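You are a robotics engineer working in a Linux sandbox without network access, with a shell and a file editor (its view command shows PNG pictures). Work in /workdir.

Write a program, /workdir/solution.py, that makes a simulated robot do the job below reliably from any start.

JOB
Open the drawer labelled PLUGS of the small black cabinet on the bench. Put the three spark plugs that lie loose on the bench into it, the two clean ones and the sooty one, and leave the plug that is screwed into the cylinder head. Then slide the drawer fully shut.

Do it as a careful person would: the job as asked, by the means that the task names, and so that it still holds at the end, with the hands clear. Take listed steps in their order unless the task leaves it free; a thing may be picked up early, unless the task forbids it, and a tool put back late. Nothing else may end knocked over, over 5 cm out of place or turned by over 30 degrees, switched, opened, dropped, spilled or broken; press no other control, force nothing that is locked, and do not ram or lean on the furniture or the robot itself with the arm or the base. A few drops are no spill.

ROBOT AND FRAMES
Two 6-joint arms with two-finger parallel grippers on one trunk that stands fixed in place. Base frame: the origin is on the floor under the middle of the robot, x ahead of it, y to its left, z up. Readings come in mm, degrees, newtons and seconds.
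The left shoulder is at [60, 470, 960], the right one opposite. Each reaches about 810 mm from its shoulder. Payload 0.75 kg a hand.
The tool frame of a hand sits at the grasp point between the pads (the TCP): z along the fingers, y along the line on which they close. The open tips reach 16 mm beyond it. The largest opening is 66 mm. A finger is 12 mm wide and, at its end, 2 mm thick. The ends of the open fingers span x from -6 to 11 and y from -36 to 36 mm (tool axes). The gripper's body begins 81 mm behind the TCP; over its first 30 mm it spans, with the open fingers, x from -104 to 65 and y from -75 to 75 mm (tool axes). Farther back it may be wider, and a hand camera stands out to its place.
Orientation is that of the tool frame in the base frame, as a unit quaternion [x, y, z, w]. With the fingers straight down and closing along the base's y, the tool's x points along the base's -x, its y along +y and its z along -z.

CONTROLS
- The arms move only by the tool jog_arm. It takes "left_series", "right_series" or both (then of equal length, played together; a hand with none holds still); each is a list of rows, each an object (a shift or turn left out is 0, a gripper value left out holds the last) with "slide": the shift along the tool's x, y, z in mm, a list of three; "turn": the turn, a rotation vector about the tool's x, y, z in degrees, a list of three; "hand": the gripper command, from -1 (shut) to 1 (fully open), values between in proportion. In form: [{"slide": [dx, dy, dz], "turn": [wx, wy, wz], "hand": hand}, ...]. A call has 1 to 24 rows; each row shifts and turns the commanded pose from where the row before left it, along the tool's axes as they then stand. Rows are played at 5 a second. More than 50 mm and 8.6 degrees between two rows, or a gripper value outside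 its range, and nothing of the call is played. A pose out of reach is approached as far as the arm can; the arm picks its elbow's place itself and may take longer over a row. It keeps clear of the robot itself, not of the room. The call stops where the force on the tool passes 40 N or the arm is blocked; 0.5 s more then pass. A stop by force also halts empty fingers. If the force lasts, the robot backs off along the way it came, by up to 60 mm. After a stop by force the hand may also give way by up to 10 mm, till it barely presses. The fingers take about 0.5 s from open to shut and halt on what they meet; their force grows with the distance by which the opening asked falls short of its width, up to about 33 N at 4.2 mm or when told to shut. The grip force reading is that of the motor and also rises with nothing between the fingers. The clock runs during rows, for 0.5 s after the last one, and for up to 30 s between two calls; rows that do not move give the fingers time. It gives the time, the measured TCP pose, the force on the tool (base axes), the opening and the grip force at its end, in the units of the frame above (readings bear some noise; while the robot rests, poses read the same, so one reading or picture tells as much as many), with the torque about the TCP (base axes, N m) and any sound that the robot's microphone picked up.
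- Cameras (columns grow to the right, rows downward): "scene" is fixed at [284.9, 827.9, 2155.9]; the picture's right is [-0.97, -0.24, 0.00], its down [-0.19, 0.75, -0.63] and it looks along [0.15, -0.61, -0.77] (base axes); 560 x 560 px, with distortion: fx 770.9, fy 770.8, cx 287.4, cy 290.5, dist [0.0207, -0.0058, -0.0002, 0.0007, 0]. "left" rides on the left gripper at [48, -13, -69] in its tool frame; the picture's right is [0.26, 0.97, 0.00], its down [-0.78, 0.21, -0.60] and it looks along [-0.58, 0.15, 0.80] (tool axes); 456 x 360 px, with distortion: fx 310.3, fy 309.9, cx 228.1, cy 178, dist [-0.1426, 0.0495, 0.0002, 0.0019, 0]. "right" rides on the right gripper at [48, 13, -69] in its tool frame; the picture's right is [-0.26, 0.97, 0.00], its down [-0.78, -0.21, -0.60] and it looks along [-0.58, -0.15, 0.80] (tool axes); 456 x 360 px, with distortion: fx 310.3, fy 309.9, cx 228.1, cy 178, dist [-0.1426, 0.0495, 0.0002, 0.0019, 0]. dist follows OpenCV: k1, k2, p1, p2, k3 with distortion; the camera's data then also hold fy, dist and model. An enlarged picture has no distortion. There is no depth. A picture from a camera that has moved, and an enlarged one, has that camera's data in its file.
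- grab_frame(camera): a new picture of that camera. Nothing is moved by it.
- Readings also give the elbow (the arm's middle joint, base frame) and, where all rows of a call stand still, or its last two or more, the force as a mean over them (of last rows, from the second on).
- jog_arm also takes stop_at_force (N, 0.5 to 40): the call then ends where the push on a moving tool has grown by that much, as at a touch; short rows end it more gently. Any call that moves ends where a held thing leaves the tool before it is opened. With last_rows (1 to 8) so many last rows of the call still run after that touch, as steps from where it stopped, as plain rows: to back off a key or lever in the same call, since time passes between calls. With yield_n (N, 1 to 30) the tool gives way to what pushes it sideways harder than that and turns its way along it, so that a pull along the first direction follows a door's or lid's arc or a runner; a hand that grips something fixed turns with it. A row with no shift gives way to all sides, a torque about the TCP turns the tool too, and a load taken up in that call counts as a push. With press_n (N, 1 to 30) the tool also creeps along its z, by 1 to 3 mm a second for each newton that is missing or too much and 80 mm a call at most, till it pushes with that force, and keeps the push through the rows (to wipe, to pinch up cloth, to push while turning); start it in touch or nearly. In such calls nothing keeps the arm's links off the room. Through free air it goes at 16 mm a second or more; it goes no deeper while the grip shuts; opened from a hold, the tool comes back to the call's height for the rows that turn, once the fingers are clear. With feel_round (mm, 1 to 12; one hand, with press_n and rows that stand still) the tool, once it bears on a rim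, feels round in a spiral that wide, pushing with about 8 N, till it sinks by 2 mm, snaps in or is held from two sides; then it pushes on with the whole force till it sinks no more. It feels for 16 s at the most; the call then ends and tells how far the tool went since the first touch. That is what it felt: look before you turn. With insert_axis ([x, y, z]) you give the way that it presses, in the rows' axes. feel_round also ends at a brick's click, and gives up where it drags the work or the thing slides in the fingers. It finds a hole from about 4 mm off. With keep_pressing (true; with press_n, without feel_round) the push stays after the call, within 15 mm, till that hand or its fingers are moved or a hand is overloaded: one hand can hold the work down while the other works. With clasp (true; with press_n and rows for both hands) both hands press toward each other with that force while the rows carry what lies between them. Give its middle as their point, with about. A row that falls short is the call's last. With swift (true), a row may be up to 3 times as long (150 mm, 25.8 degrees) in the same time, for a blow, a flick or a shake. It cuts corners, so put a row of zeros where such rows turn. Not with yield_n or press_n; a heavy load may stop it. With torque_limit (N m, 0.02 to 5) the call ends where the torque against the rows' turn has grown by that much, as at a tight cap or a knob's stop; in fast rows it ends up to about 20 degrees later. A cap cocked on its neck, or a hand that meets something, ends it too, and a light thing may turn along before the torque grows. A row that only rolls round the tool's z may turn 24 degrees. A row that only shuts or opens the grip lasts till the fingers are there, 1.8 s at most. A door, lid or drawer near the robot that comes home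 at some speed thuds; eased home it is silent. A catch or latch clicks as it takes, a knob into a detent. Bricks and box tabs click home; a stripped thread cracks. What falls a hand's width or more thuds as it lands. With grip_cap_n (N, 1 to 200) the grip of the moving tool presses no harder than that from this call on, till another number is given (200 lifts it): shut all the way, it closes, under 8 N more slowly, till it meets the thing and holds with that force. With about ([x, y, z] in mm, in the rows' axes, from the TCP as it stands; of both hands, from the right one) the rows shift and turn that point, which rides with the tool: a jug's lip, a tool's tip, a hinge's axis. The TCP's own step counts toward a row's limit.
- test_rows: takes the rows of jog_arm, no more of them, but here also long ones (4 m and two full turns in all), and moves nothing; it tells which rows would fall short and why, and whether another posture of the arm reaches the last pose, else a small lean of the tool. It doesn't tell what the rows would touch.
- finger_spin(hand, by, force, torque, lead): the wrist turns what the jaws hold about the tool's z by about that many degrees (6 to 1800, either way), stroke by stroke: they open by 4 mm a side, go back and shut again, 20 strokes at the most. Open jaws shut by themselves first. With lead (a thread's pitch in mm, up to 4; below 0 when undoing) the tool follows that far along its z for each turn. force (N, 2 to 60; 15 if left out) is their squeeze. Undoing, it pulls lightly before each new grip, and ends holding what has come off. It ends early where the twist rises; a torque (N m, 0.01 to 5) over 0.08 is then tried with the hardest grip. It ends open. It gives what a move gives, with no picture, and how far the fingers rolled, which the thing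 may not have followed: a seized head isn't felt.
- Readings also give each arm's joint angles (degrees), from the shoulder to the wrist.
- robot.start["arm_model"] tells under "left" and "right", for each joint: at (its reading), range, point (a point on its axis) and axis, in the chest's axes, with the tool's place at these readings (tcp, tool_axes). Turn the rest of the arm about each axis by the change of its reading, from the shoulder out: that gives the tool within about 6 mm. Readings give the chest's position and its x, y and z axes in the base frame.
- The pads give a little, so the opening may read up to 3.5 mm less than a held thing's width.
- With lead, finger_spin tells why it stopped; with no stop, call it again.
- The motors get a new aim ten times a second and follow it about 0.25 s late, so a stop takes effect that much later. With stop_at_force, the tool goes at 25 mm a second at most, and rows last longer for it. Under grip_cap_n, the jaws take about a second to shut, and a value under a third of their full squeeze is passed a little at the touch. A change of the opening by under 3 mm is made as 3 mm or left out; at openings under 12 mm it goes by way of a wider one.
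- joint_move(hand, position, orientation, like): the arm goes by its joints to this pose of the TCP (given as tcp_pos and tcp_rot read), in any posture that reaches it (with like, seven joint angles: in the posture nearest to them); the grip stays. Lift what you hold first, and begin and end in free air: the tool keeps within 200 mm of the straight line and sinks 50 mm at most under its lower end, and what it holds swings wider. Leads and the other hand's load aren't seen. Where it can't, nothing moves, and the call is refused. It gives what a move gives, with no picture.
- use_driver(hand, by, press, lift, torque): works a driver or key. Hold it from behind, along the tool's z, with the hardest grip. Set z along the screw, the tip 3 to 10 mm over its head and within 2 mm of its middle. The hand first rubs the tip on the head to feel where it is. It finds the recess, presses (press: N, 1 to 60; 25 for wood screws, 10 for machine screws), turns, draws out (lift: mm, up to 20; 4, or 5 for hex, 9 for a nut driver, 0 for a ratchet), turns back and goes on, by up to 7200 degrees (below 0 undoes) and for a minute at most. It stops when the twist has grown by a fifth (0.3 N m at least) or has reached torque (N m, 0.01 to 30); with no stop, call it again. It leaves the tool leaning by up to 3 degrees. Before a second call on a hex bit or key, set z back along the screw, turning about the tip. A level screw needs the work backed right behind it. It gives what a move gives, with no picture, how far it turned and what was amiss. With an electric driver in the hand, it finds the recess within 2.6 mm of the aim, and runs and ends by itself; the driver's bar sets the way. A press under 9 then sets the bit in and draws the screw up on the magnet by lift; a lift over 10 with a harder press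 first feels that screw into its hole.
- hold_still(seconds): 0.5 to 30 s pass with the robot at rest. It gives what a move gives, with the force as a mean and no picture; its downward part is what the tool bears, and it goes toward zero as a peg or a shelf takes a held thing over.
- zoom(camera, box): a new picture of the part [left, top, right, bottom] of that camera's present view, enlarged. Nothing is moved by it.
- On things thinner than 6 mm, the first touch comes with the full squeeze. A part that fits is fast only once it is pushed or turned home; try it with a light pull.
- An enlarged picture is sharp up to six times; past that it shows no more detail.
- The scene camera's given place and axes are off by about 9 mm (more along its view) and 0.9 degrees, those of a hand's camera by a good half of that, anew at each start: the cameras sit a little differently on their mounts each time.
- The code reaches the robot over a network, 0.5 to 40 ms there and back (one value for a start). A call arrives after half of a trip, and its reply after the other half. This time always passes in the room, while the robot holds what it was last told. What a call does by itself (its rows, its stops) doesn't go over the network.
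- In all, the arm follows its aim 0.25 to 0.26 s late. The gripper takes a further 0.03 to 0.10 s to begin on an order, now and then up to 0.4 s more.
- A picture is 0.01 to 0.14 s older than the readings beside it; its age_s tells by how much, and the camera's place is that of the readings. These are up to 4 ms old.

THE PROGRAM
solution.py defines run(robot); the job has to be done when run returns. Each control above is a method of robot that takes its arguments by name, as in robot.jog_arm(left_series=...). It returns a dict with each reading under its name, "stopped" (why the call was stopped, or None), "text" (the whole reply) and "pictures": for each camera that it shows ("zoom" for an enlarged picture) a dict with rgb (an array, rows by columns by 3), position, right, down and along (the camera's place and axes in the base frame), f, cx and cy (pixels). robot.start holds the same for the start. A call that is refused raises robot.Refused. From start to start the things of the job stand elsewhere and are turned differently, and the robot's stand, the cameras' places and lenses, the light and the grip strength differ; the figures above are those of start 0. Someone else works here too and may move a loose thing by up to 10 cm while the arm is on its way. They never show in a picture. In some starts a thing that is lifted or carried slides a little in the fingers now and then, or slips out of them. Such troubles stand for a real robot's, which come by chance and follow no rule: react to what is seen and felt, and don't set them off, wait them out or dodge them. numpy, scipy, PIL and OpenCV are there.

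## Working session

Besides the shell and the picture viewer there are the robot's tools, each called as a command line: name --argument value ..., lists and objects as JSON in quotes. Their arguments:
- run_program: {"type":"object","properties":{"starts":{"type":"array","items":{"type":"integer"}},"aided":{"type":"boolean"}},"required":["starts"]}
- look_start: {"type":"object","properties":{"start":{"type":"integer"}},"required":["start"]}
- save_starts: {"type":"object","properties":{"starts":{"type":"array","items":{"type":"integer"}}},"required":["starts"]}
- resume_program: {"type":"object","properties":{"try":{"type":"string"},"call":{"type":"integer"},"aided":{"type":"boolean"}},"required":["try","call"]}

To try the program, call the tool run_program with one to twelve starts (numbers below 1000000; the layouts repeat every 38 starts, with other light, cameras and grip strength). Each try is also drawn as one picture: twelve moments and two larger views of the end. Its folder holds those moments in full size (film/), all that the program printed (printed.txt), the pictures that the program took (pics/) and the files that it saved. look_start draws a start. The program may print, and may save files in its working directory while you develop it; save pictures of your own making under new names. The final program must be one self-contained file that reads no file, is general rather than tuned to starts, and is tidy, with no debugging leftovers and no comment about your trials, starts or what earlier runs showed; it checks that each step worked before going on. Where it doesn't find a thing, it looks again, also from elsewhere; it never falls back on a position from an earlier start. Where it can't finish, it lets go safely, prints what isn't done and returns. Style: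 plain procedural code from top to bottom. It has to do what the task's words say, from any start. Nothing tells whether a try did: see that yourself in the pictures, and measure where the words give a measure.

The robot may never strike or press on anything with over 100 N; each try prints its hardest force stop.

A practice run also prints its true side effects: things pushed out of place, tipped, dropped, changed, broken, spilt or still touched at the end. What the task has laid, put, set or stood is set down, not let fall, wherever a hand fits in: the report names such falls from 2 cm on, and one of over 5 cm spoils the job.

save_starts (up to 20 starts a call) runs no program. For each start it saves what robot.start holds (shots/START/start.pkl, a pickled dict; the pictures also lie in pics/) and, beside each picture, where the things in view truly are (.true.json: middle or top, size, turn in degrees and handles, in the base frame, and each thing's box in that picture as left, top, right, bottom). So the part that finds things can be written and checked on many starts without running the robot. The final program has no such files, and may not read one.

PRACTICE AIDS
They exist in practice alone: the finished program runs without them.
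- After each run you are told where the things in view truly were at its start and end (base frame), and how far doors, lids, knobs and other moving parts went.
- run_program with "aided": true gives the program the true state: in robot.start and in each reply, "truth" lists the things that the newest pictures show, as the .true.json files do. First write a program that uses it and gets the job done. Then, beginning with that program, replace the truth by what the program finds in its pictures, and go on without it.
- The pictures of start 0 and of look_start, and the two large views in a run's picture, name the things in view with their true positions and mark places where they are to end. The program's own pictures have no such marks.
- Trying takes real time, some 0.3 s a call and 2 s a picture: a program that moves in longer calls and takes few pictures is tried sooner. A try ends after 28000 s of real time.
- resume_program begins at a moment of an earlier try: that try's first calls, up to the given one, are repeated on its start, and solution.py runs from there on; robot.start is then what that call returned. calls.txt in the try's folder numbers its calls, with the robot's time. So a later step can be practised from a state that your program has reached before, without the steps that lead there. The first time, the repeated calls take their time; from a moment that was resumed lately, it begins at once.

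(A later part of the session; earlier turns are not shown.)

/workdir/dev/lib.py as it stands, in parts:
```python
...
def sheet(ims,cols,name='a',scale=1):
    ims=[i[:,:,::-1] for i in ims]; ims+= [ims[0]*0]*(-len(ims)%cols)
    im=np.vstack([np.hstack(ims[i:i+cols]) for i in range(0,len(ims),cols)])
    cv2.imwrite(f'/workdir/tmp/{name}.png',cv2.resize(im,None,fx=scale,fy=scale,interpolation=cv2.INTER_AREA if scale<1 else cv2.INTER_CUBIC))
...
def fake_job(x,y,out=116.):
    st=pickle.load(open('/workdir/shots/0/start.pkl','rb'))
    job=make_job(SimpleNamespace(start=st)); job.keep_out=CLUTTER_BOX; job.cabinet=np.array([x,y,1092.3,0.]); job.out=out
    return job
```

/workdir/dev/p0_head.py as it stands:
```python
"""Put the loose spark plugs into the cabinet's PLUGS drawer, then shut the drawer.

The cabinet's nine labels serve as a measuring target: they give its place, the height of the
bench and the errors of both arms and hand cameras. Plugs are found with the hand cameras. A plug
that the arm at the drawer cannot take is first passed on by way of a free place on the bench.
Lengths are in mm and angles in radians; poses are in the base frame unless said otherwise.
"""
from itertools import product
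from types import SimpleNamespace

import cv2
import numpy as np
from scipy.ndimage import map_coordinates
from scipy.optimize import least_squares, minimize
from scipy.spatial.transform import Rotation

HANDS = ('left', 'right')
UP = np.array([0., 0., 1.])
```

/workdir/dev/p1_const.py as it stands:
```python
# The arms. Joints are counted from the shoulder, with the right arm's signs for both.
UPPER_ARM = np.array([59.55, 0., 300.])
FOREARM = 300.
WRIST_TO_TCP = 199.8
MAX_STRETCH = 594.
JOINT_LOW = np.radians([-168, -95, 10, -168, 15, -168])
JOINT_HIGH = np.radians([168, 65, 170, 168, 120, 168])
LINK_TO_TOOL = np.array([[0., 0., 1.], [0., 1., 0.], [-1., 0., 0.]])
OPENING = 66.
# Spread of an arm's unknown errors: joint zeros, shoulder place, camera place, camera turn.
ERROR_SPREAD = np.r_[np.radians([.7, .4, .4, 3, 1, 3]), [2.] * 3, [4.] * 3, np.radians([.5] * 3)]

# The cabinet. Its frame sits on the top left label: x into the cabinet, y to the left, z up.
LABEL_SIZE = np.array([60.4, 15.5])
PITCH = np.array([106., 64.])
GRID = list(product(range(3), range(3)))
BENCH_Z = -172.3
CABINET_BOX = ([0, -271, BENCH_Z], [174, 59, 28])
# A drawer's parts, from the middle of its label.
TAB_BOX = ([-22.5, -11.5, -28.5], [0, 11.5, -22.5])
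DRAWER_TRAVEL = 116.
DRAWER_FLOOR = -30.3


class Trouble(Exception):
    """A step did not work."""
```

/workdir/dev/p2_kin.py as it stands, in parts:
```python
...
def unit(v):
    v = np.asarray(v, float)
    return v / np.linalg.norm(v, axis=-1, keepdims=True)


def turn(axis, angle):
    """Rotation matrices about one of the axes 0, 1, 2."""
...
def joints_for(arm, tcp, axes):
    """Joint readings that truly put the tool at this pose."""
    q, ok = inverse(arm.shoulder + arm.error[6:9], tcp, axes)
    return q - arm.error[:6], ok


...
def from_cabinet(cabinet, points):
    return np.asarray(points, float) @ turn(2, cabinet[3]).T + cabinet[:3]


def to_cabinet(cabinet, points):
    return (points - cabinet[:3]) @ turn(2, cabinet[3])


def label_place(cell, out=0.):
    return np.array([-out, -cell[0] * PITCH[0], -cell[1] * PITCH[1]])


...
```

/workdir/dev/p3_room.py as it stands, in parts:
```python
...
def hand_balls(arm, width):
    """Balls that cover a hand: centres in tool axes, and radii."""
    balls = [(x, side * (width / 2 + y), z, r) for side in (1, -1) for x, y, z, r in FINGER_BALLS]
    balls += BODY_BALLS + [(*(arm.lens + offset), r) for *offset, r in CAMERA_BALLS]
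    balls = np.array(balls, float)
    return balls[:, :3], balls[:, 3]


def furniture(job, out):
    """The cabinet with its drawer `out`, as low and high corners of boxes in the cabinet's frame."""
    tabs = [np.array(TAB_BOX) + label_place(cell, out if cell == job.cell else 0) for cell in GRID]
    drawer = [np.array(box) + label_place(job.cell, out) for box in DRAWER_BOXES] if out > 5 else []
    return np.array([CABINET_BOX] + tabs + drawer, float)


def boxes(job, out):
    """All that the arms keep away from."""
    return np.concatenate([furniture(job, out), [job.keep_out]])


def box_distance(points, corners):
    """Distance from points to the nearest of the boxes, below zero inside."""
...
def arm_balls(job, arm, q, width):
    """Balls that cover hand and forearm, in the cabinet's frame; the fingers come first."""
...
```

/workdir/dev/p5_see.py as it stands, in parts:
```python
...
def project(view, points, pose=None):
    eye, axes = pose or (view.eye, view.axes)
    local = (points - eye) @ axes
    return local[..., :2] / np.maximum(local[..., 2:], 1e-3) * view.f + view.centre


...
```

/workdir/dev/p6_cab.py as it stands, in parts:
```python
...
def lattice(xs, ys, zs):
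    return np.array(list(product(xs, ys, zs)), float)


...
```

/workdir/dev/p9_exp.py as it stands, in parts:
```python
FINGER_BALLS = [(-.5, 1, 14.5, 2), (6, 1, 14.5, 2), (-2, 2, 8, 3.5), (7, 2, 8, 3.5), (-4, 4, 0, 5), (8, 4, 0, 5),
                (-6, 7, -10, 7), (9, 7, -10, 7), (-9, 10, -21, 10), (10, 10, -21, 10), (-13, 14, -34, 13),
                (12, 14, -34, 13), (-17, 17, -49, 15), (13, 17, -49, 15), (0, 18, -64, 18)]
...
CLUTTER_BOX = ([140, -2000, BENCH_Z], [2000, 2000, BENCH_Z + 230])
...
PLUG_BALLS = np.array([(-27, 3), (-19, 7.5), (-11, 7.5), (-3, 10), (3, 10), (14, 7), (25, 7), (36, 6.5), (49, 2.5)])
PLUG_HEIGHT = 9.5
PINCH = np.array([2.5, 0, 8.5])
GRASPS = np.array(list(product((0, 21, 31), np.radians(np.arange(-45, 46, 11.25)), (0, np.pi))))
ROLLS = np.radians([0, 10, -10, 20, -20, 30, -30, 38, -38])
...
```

View /workdir/runs/010_start4/film.png

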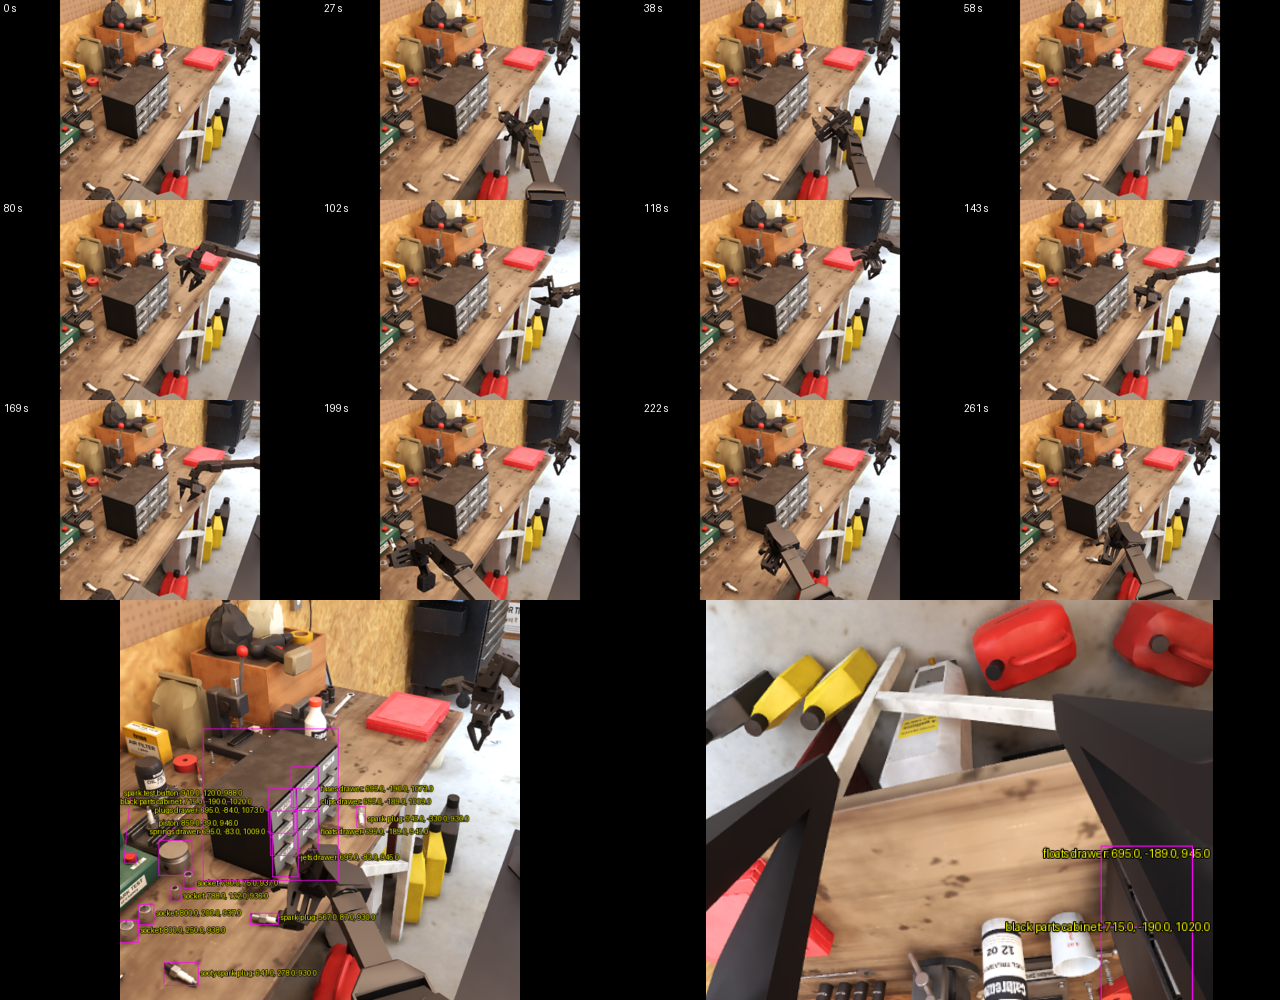

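```bash
cd /workdir/dev; cat >> lib.py <<'E'
def load_views(run):
    vs,cab,arms=pickle.load(open(f'/workdir/runs/{run}/views.pkl','rb'))
    arms={n:SimpleNamespace(**a) for n,a in arms.items()}
    out=[]
    for tag,d in vs:
        v=SimpleNamespace(**d); v.arm=arms[v.arm]; v.tag=tag; out.append(v)
    job=SimpleNamespace(cabinet=cab,arms=arms,cell=(0,0),out=0.,keep_out=CLUTTER_BOX)
    return job,out
E
python - <<'E'
from lib import *
job,vs=load_views('010_start1')
print([v.tag for v in vs])
sheet([v.rgb for v in vs],4,'a',.9)
E
```

```text
['survey', 'survey', 'survey', 'survey', 'survey', 'survey', 'survey', 'close', 'standoff', 'held', 'close', 'standoff', 'held', 'close', 'standoff', 'held']
```

View /workdir/tmp/a.png

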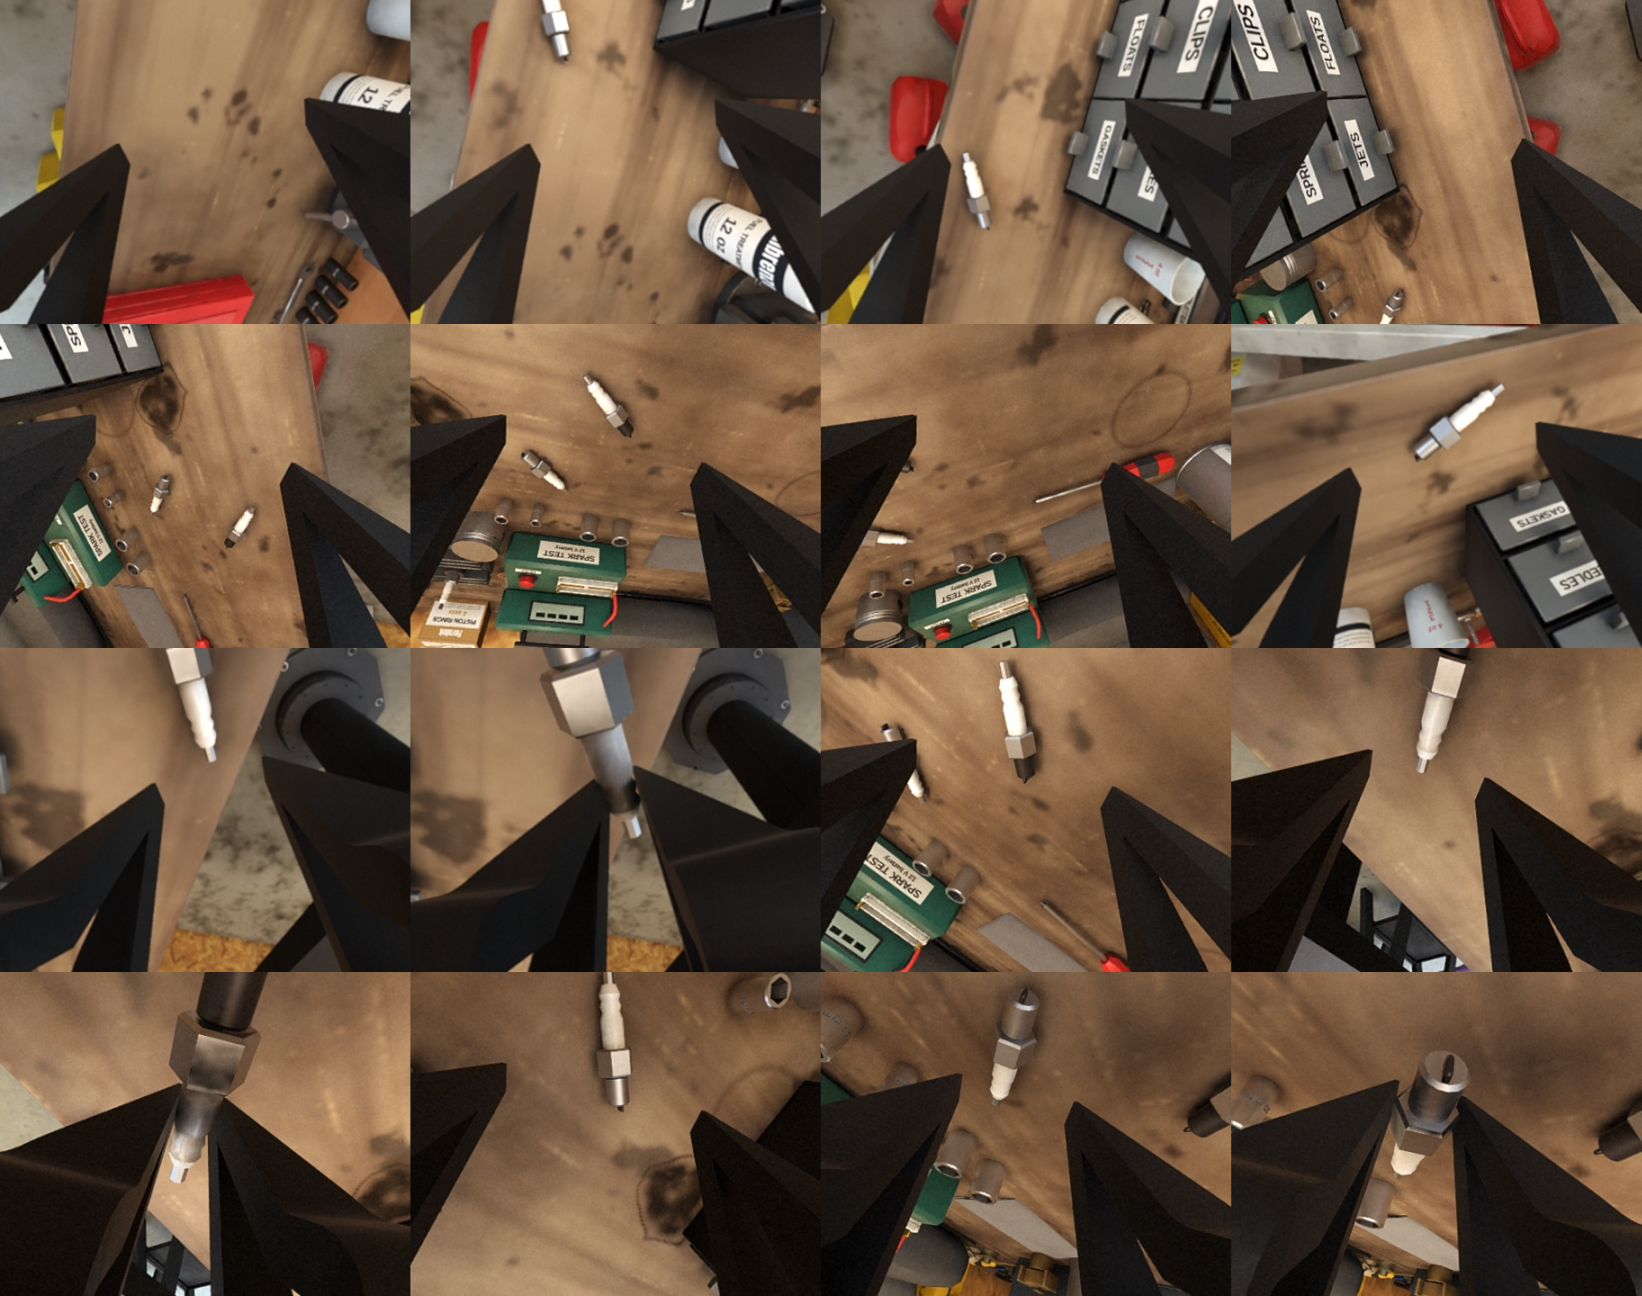

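```bash
cd /workdir/dev; ls ../runs; ls ../runs/008_start0/pics | wc -l; python - <<'E'
import cv2,glob,numpy as np
fs=sorted(glob.glob('/workdir/runs/008_start0/pics/*.png'))
ims=[cv2.resize(cv2.imread(f),(380,300)) for f in fs[-12:]]
cv2.imwrite('/workdir/tmp/a.png',np.vstack([np.hstack(ims[i:i+4]) for i in range(0,12,4)]))
E
cat e5.py | head -60
```

```text
002_start1
004_start0
005_start0
005_start3
006_start3
007_start0
008_start0
009_start1
009_start2
009_start4
010_start1
010_start2
010_start4
76
def run(robot):
    job = make_job(robot)
    h = np.array([t for t in robot.start['truth'] if t['name'] == 'plugs drawer'][0]['handles'][0])
    job.unknown = []
    job.cabinet = np.r_[h + [11, 0, 25], 0]
    for arm in job.arms.values():
        survey_cabinet(job, arm)
    print(job.cabinet, [np.degrees(a.error[:6]) for a in job.arms.values()])
    choose_drawer(job); print(job.cell)
    views = []
    def keep(tag, v):
        if v is None: print('no view', tag); return
        d = dict(vars(v)); d['arm'] = v.arm.name; views.append((tag, d))
    for t in robot.start['truth']:
        if 'spark' in t['name']:
            c = np.array(t['centre']); a = job.arms['left' if c[1] > 0 else 'right']
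            for e in ([-20, 0, 130], [-110, 0, 70]):
                v = look_from(job, a, viewpoints(job, a, c, c + e + lattice((-30, -15, 0), (-30, 0, 30), (-10, 0, 20)), 15)); keep('plug', v)
                if v:
                    px = project(v, c); keep('plugzoom', take_view(job, a, [px[0] - 120, max(px[1] - 95, 0), px[0] + 120, max(px[1] - 95, 0) + 190]))
    arm, q = tab_grip(job, 0)
    out = -turn(2, job.cabinet[3])[:, 0]
    back = line(arm, q, out * 50)[0]
    set_fingers(job, arm, 34)
    travel(job, arm, back[-1]); print('err', shortfall(arm, back[-1]))
    settle(job, arm, back[-1]); print('err', shortfall(arm, back[-1]))
    take_view(job, arm)
    follow(job, arm, list(back[-2::-1]) + [q], step=12); print('err', shortfall(arm, q))
    settle(job, arm, q); print('err', shortfall(arm, q))
    take_view(job, arm)
    set_fingers(job, arm, 0); print('width', arm.width, shortfall(arm, q))
    take_view(job, arm)
    for d in (20, 60, 110):
        g = line(arm, q, out * d)[0][-1]
        follow(job, arm, line(arm, arm.q, shortfall(arm, g))[0], step=12); print('pull', d, shortfall(arm, g), arm.width, robot.log[-1][2][arm.name + '_ft_force'], robot.log[-1][2]['truth'][0])
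    set_fingers(job, arm, 34)
    follow(job, arm, line(arm, arm.q, out * 45)[0], step=15)
    job.out = 110
    set_fingers(job, arm, 66)
    target = from_cabinet(job.cabinet, [-55, 0, 25])
    for e, dz in (([-150, 60, 150], 0), ([-150, 150, 60], 0), ([-70, 170, -10], -1), ([-230, -60, 60], -1), ([-110, 20, 130], 0), ([-60, 110, 110], 0)):
        tg = target if dz == 0 else from_cabinet(job.cabinet, [-55, 56, -10] if e[1] > 0 else [-115, 0, -10])
        keep('drawer', look_from(job, arm, viewpoints(job, arm, tg, from_cabinet(job.cabinet, lattice((-20, 0, 20), (-20, 0, 20), (-20, 0, 20)) + e), 20)))
    import pickle
    pickle.dump((views, job.cabinet, {n: vars(a) for n, a in job.arms.items()}), open('views.pkl', 'wb'))
```

View /workdir/tmp/a.png

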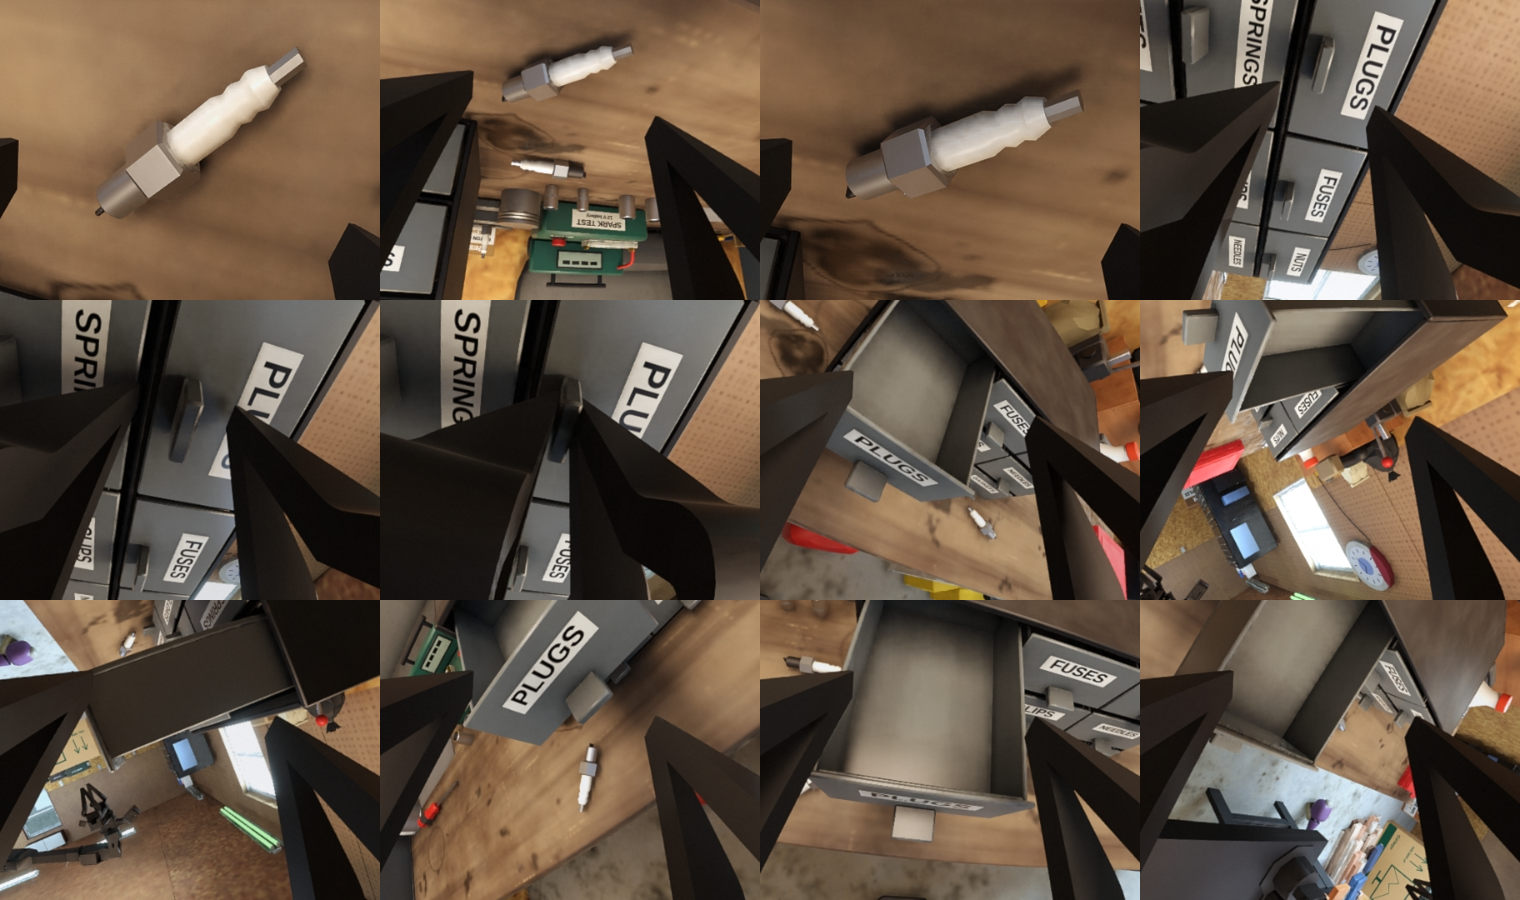

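```bash
cd /workdir/dev; cat > p7_plan.py <<'E'
# ---------------------------------------------------------------- planning grasps

def heading(yaw):
    return turn(2, yaw)[..., 0]


def plug_balls(place, along):
    """Centres of the balls that cover a plug whose hexagon is at `place`."""
    return place[..., None, :] + PLUG_BALLS[:, :1] * along[..., None, :]


def grasp_frame(grasp):
    """TCP and tool axes of a grasp in the plug's frame, whose x runs from hexagon to terminal."""
    axes = turn(1, np.pi + grasp[..., 1]) @ turn(2, grasp[..., 2])
    return grasp[..., :1] * [1, 0, 0] - axes @ PINCH, axes


def stretch_cost(arm, tcp, axes):
    far = np.linalg.norm(tcp - axes[..., 2] * WRIST_TO_TCP - arm.shoulder, axis=-1)
    return .08 * np.maximum(far - 570, 0)


def hand_room(job, arm, q, width, out, plugs):
    """The least gap between a hand at work and furniture, bench or other plugs."""
    room = []
    for part in np.array_split(q, len(q) // 3000 + 1):
        centres, radii = arm_balls(job, arm, part, width)
        gaps = box_distance(centres, boxes(job, out))
        for plug in plugs:
            place, along = to_cabinet(job.cabinet, plug.place), heading(plug.yaw - job.cabinet[3])
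            nearest = place + np.clip((centres - place) @ along, -20, 42)[..., None] * along
            gaps = np.minimum(gaps, np.linalg.norm(centres - nearest, axis=-1) - 10)
        gaps[:, FINGER_COUNT:] = np.minimum(gaps, centres[..., 2] - BENCH_Z)[:, FINGER_COUNT:] - 3
        room.append((gaps - radii).min(-1))
    return np.concatenate(room)


def least_per_grasp(cost, q, shape):
    """Of options listed by place and grasp, the cheapest of each: its cost and joint readings."""
    cost, q = cost.reshape(*shape, -1), q.reshape(*shape, -1, 6)
    best = cost.argmin(-1)[..., None]
    return np.take_along_axis(cost, best, -1)[..., 0], np.take_along_axis(q, best[..., None], -2)[..., 0, :]


def bench_grasps(job, arm, places, yaws, out, others, twists):
    """For plugs lying at these places, and each grasp: its least cost and the joint readings for it."""
    spot, kind, twist = (index.ravel() for index in np.indices((len(places), len(GRASPS), len(twists))))
    roll, skew = twists[twist].T
    pinch = places[spot] + GRASPS[kind, :1] * heading(yaws[spot])
    axes = turn(2, yaws[spot] + skew) @ turn(0, roll) @ grasp_frame(GRASPS)[1][kind]
    tips, radii = hand_balls(arm, PICK_WIDTH)
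    sunk = np.maximum((radii - (tips - PINCH) @ axes[:, 2].T.T[..., None])[..., 0].max(-1) - PLUG_HEIGHT, 0) if 0 else np.maximum((radii - axes[:, 2] @ (tips - PINCH).T).max(-1) - PLUG_HEIGHT, 0)
    tcp = pinch - axes @ PINCH + sunk[:, None] * UP
    q, ok = joints_for(arm, tcp, axes)
    above, ok_above = joints_for(arm, tcp - axes[..., 2] * STAND_OFF, axes)
    ok = np.flatnonzero(ok & ok_above & (sunk < 3.5))
    room = np.minimum(hand_room(job, arm, q[ok], PICK_WIDTH, out, others),
                      hand_room(job, arm, above[ok], PICK_WIDTH, out, others) - 3)
    cost = np.full(len(spot), np.inf)
    cost[ok] = np.where(room > 2, .6 * np.maximum(12 - room, 0), np.inf) + stretch_cost(arm, tcp[ok], axes[ok])
    cost += (GRASPS[kind, 1] / .55)**2 + (roll / .2)**2 + (skew / .2)**2 + sunk
    return least_per_grasp(cost, q, (len(places), len(GRASPS)))


def drawer_puts(job, arm, inside):
    """For each grasp: the least cost of setting the plug's thread end into the drawer, and the joint readings."""
    poses = lattice(np.radians(np.arange(0, 360, 15)), np.radians([15, 25, 35, 45, 55]), np.radians([0, 14, -14, 28, -28]))
    feet = lattice(np.linspace(15, job.out - 12, 6) - job.out, np.linspace(-33, 33, 5), [DRAWER_FLOOR]) + label_place(job.cell)
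    pose, foot = (index.ravel() for index in np.indices((len(poses), len(feet))))
    yaw, tilt, roll = poses[pose].T
    top = feet[foot] + 76 * heading(yaw) - label_place(job.cell, job.out)
    fits = (np.abs(top[:, 1]) < 41) & (top[:, 0] > 9) & (top[:, 0] < job.out + 10)
    (yaw, tilt, roll), foot = poses[pose[fits]].T, from_cabinet(job.cabinet, feet[foot[fits]])
    frame = turn(2, yaw + job.cabinet[3]) @ turn(1, -tilt) @ turn(0, roll)
    place = foot + 26.5 * frame[..., 0] + (1 + 7.2 * np.cos(tilt))[:, None] * UP
    balls = to_cabinet(job.cabinet, plug_balls(place, frame[..., 0]))
    walls = np.delete(furniture(job, job.out), -1, 0)
    gap = np.min([(box_distance(balls + rise * UP, walls) - PLUG_BALLS[:, 1]).min(-1) for rise in (0, 25, 50)], 0)
    base = np.where(gap > 4, .4 * np.maximum(10 - gap, 0), np.inf) + (tilt / .4)**3 + (roll / .3)**2
    keep = np.flatnonzero(base < np.inf)
    best = []
    for grasp in GRASPS:
        tcp, axes = grasp_frame(grasp)
        tcp, axes = place[keep] + frame[keep] @ tcp, frame[keep] @ axes
        (q, ok), (above, ok_above) = (joints_for(arm, tcp + rise * UP, axes) for rise in (0, PUT_RISE))
        ok = np.flatnonzero(ok & ok_above)
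        room = np.minimum(hand_room(job, arm, q[ok], RELEASE_WIDTH, job.out, []),
                          hand_room(job, arm, (q + above)[ok] / 2, RELEASE_WIDTH, job.out, []))
        cost = np.full(len(keep), np.inf)
        cost[ok] = (base[keep[ok]] + np.where(room > 3, .7 * np.maximum(12 - room, 0), np.inf)
                    + stretch_cost(arm, tcp[ok] + PUT_RISE * UP, axes[ok]))
        i = cost.argmin()
        best.append((cost[i], q[i], np.degrees([yaw[keep[i]], tilt[keep[i]], roll[keep[i]], np.arccos(-axes[i, 2, 2])]), room[np.searchsorted(ok, i)] if cost[i] < np.inf else 0, (cost < 15).sum()))
    return best


E
python - <<'E'
s=open('/workdir/dev/p9_exp.py').read()
s=s[:s.index('GRASPS =')]+'''GRASPS = np.array(list(product((21, 31), np.radians(np.arange(-45, 46, 11.25)), (0, np.pi))))
SQUARE = np.radians([(0, 0), (8, 0), (-8, 0), (15, 0), (-15, 0)])
TWISTED = np.radians(list(product((0, 8, -8, 15, -15), (0, 15, -15, 30, -30, 42, -42))))
PICK_WIDTH = 34.
RELEASE_WIDTH = 24.
STAND_OFF = 60.
PUT_RISE = 65.
FINGER_COUNT = 2 * len(FINGER_BALLS)
'''
open('/workdir/dev/p9_exp.py','w').write(s)
E
cat > t10.py <<'E'
from lib import *
import time
for x,y in ((575,116),(575,-34),(575,-84),(625,-84),(575,-134),(625,-134),(575,-184)):
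    job=fake_job(x,y)
    for arm in job.arms.values():
        t=time.time(); b=drawer_puts(job,arm,[])
        print(x,y,arm.name,'%.1fs'%(time.time()-t))
        c=np.array([e[0] for e in b]).reshape(2,9,2)
        for s in range(2): print('   ',' | '.join(' '.join('%4.1f'%v for v in c[s,:,f]) for f in range(2)))
        i=c.argmin(); print('    best',GRASPS[i]*[1,57.3,57.3],b[i][2:])
E
python t10.py
```

```text
575 116 left 0.5s
     inf  inf  7.4  6.6  9.3 11.6 18.3  inf  inf |  inf  inf  inf  8.1 10.0 14.2 18.1  inf  inf
     inf  inf  6.7  5.5  7.9 11.5 18.1  inf  inf |  inf  6.2  6.5  6.3  8.2 11.9 17.0  inf  inf
    best [ 31.   -11.25   0.  ] (array([285.  ,  35.  ,  14.  ,  48.11]), np.float64(10.996833801269531), np.int64(57))
575 116 right 0.2s
     inf  inf  inf  inf  inf  inf  inf  inf  inf |  inf  inf  inf  inf  inf  inf  inf  inf  inf
     inf  inf  inf  inf  inf  inf  inf  inf  inf |  inf  inf  inf  inf  inf  inf  inf  inf  inf
    best [ 21. -45.   0.] (array([ 0., 15.,  0., 60.]), 0, np.int64(0))
575 -34 left 0.2s
     inf  inf  inf  inf  inf  inf  inf  inf  inf |  inf  inf  inf  inf  inf  inf  inf  inf  inf
     inf  inf  inf 21.2 22.3  inf  inf  inf  inf |  inf  inf  inf  inf  inf  inf  inf  inf  inf
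    best [ 31.   -11.25   0.  ] (array([300.  ,  55.  ,   0.  ,  66.25]), np.float64(3.4524974822998047), np.int64(0))
575 -34 right 0.3s
     inf  inf  inf  inf 17.7 22.8  inf  inf  inf |  inf  inf  inf  inf 22.0  inf  inf  inf  inf
     inf  inf  9.1 10.5 14.9 19.9  inf  inf  inf |  inf  inf  inf 13.9 16.7 22.8  inf  inf  inf
    best [ 31.  -22.5   0. ] (array([ 75.  ,  35.  , -14.  ,  59.01]), np.float64(6.435752868652344), np.int64(1))
575 -84 left 0.2s
     inf  inf  inf  inf  inf  inf  inf  inf  inf |  inf  inf  inf  inf  inf  inf  inf  inf  inf
     inf  inf  inf  inf  inf  inf  inf  inf  inf |  inf  inf  inf  inf  inf  inf  inf  inf  inf
    best [ 21. -45.   0.] (array([ 0., 15.,  0., 60.]), 0, np.int64(0))
575 -84 right 0.4s
     inf  inf  8.7  8.6 10.7 13.9 21.2  inf  inf |  inf  inf  inf  9.8 14.3 19.1 23.2  inf  inf
     inf  inf  8.1  6.8  9.2 15.2 21.7  inf  inf |  inf  7.6  9.0  7.4 10.0 15.9 21.0  inf  inf
    best [ 31.   -11.25   0.  ] (array([ 75.  ,  35.  , -14.  ,  48.11]), np.float64(10.731651306152344), np.int64(31))
625 -84 left 0.2s
     inf  inf  inf  inf  inf  inf  inf  inf  inf |  inf  inf  inf  inf  inf  inf  inf  inf  inf
     inf  inf  inf  inf  inf  inf  inf  inf  inf |  inf  inf  inf  inf  inf  inf  inf  inf  inf
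    best [ 21. -45.   0.] (array([ 0., 15.,  0., 60.]), 0, np.int64(0))
625 -84 right 0.3s
     inf  inf  inf  inf 21.1 23.0  inf  inf  inf |  inf  inf  inf  inf  inf  inf  inf  inf  inf
     inf  inf  inf 12.9 16.1 20.2  inf  inf  inf |  inf  inf  inf 14.5 18.2 23.1  inf  inf  inf
    best [ 31.   -11.25   0.  ] (array([15.  , 45.  ,  0.  , 56.25]), np.float64(6.732570648193359), np.int64(7))
575 -134 left 0.2s
     inf  inf  inf  inf  inf  inf  inf  inf  inf |  inf  inf  inf  inf  inf  inf  inf  inf  inf
     inf  inf  inf  inf  inf  inf  inf  inf  inf |  inf  inf  inf  inf  inf  inf  inf  inf  inf
    best [ 21. -45.   0.] (array([ 0., 15.,  0., 60.]), 0, np.int64(0))
575 -134 right 0.4s
     inf  inf  7.2  3.8  6.7 10.1 16.5  inf  inf |  inf  inf  inf  7.3  7.5 12.1 16.3 25.4  inf
     inf  inf  6.2  5.0  6.1 10.2 16.3  inf  inf |  inf  6.2  5.6  3.8  7.5 10.1 15.9  inf  8.5
    best [ 21.   -11.25   0.  ] (array([ 75.  ,  25.  , -14.  ,  38.74]), np.float64(11.659564971923828), np.int64(15))
625 -134 left 0.2s
     inf  inf  inf  inf  inf  inf  inf  inf  inf |  inf  inf  inf  inf  inf  inf  inf  inf  inf
     inf  inf  inf  inf  inf  inf  inf  inf  inf |  inf  inf  inf  inf  inf  inf  inf  inf  inf
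    best [ 21. -45.   0.] (array([ 0., 15.,  0., 60.]), 0, np.int64(0))
625 -134 right 0.4s
     inf  inf  8.8  8.7 13.4 17.2  inf  inf  inf |  inf  inf  inf  inf 14.9 20.7  inf  inf  inf
     inf  inf  8.6  8.6 10.3 16.0  inf  inf  inf |  inf  7.8  9.5 10.6 12.1 17.4 24.9  inf  inf
    best [ 31.   -33.75 180.01] (array([15.  , 15.  ,  0.  , 48.75]), np.float64(3.557168960571289), np.int64(1))
575 -184 left 0.2s
     inf  inf  inf  inf  inf  inf  inf  inf  inf |  inf  inf  inf  inf  inf  inf  inf  inf  inf
     inf  inf  inf  inf  inf  inf  inf  inf  inf |  inf  inf  inf  inf  inf  inf  inf  inf  inf
    best [ 21. -45.   0.] (array([ 0., 15.,  0., 60.]), 0, np.int64(0))
575 -184 right 0.6s
     inf  inf  6.8  2.3  4.4  5.8 10.0 18.3  8.3 |  inf  inf  5.8  3.7  4.7  7.1 10.6  8.7  5.6
     inf  inf  4.3  2.9  4.0  7.5 11.2 18.3  8.6 |  inf  6.2  4.8  2.3  4.8  5.8 10.7  8.9  6.8
    best [ 21.   -11.25   0.  ] (array([ 75.  ,  25.  , -14.  ,  38.74]), np.float64(11.659564971923828), np.int64(36))
```

```bash
cd /workdir/dev; cat > t11.py <<'E'
from lib import *
def straight(view, place, yaw, s, u):
    along=heading(yaw); c=place+s[...,None]*along
    n=unit(np.cross(along,place-view.eye))
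    px=project(view,c+u[...,None]*n).astype(np.float32)
    return cv2.remap(view.rgb,px[...,0],px[...,1],cv2.INTER_LINEAR),px
ims=[]
for run in ('010_start1','010_start2','010_start4'):
    job,vs=load_views(run)
    for v in vs:
        if v.tag=='held': continue
        for t in v.truth:
            yaw=np.radians(t['yaw']); place=np.array(t['centre'])-13*heading(yaw)
            u,s=np.meshgrid(np.arange(-24,24,.5),np.arange(-42,64,.5))
            im,px=straight(v,place,yaw,s,u)
            c=project(v,place+20*heading(yaw))
            if 0<c[0]<456 and 0<c[1]<360 and im.mean()>45: ims.append(im)
print(len(ims)); sheet(ims,15,'a',1.1)
E
python t11.py
```

```text
42
```

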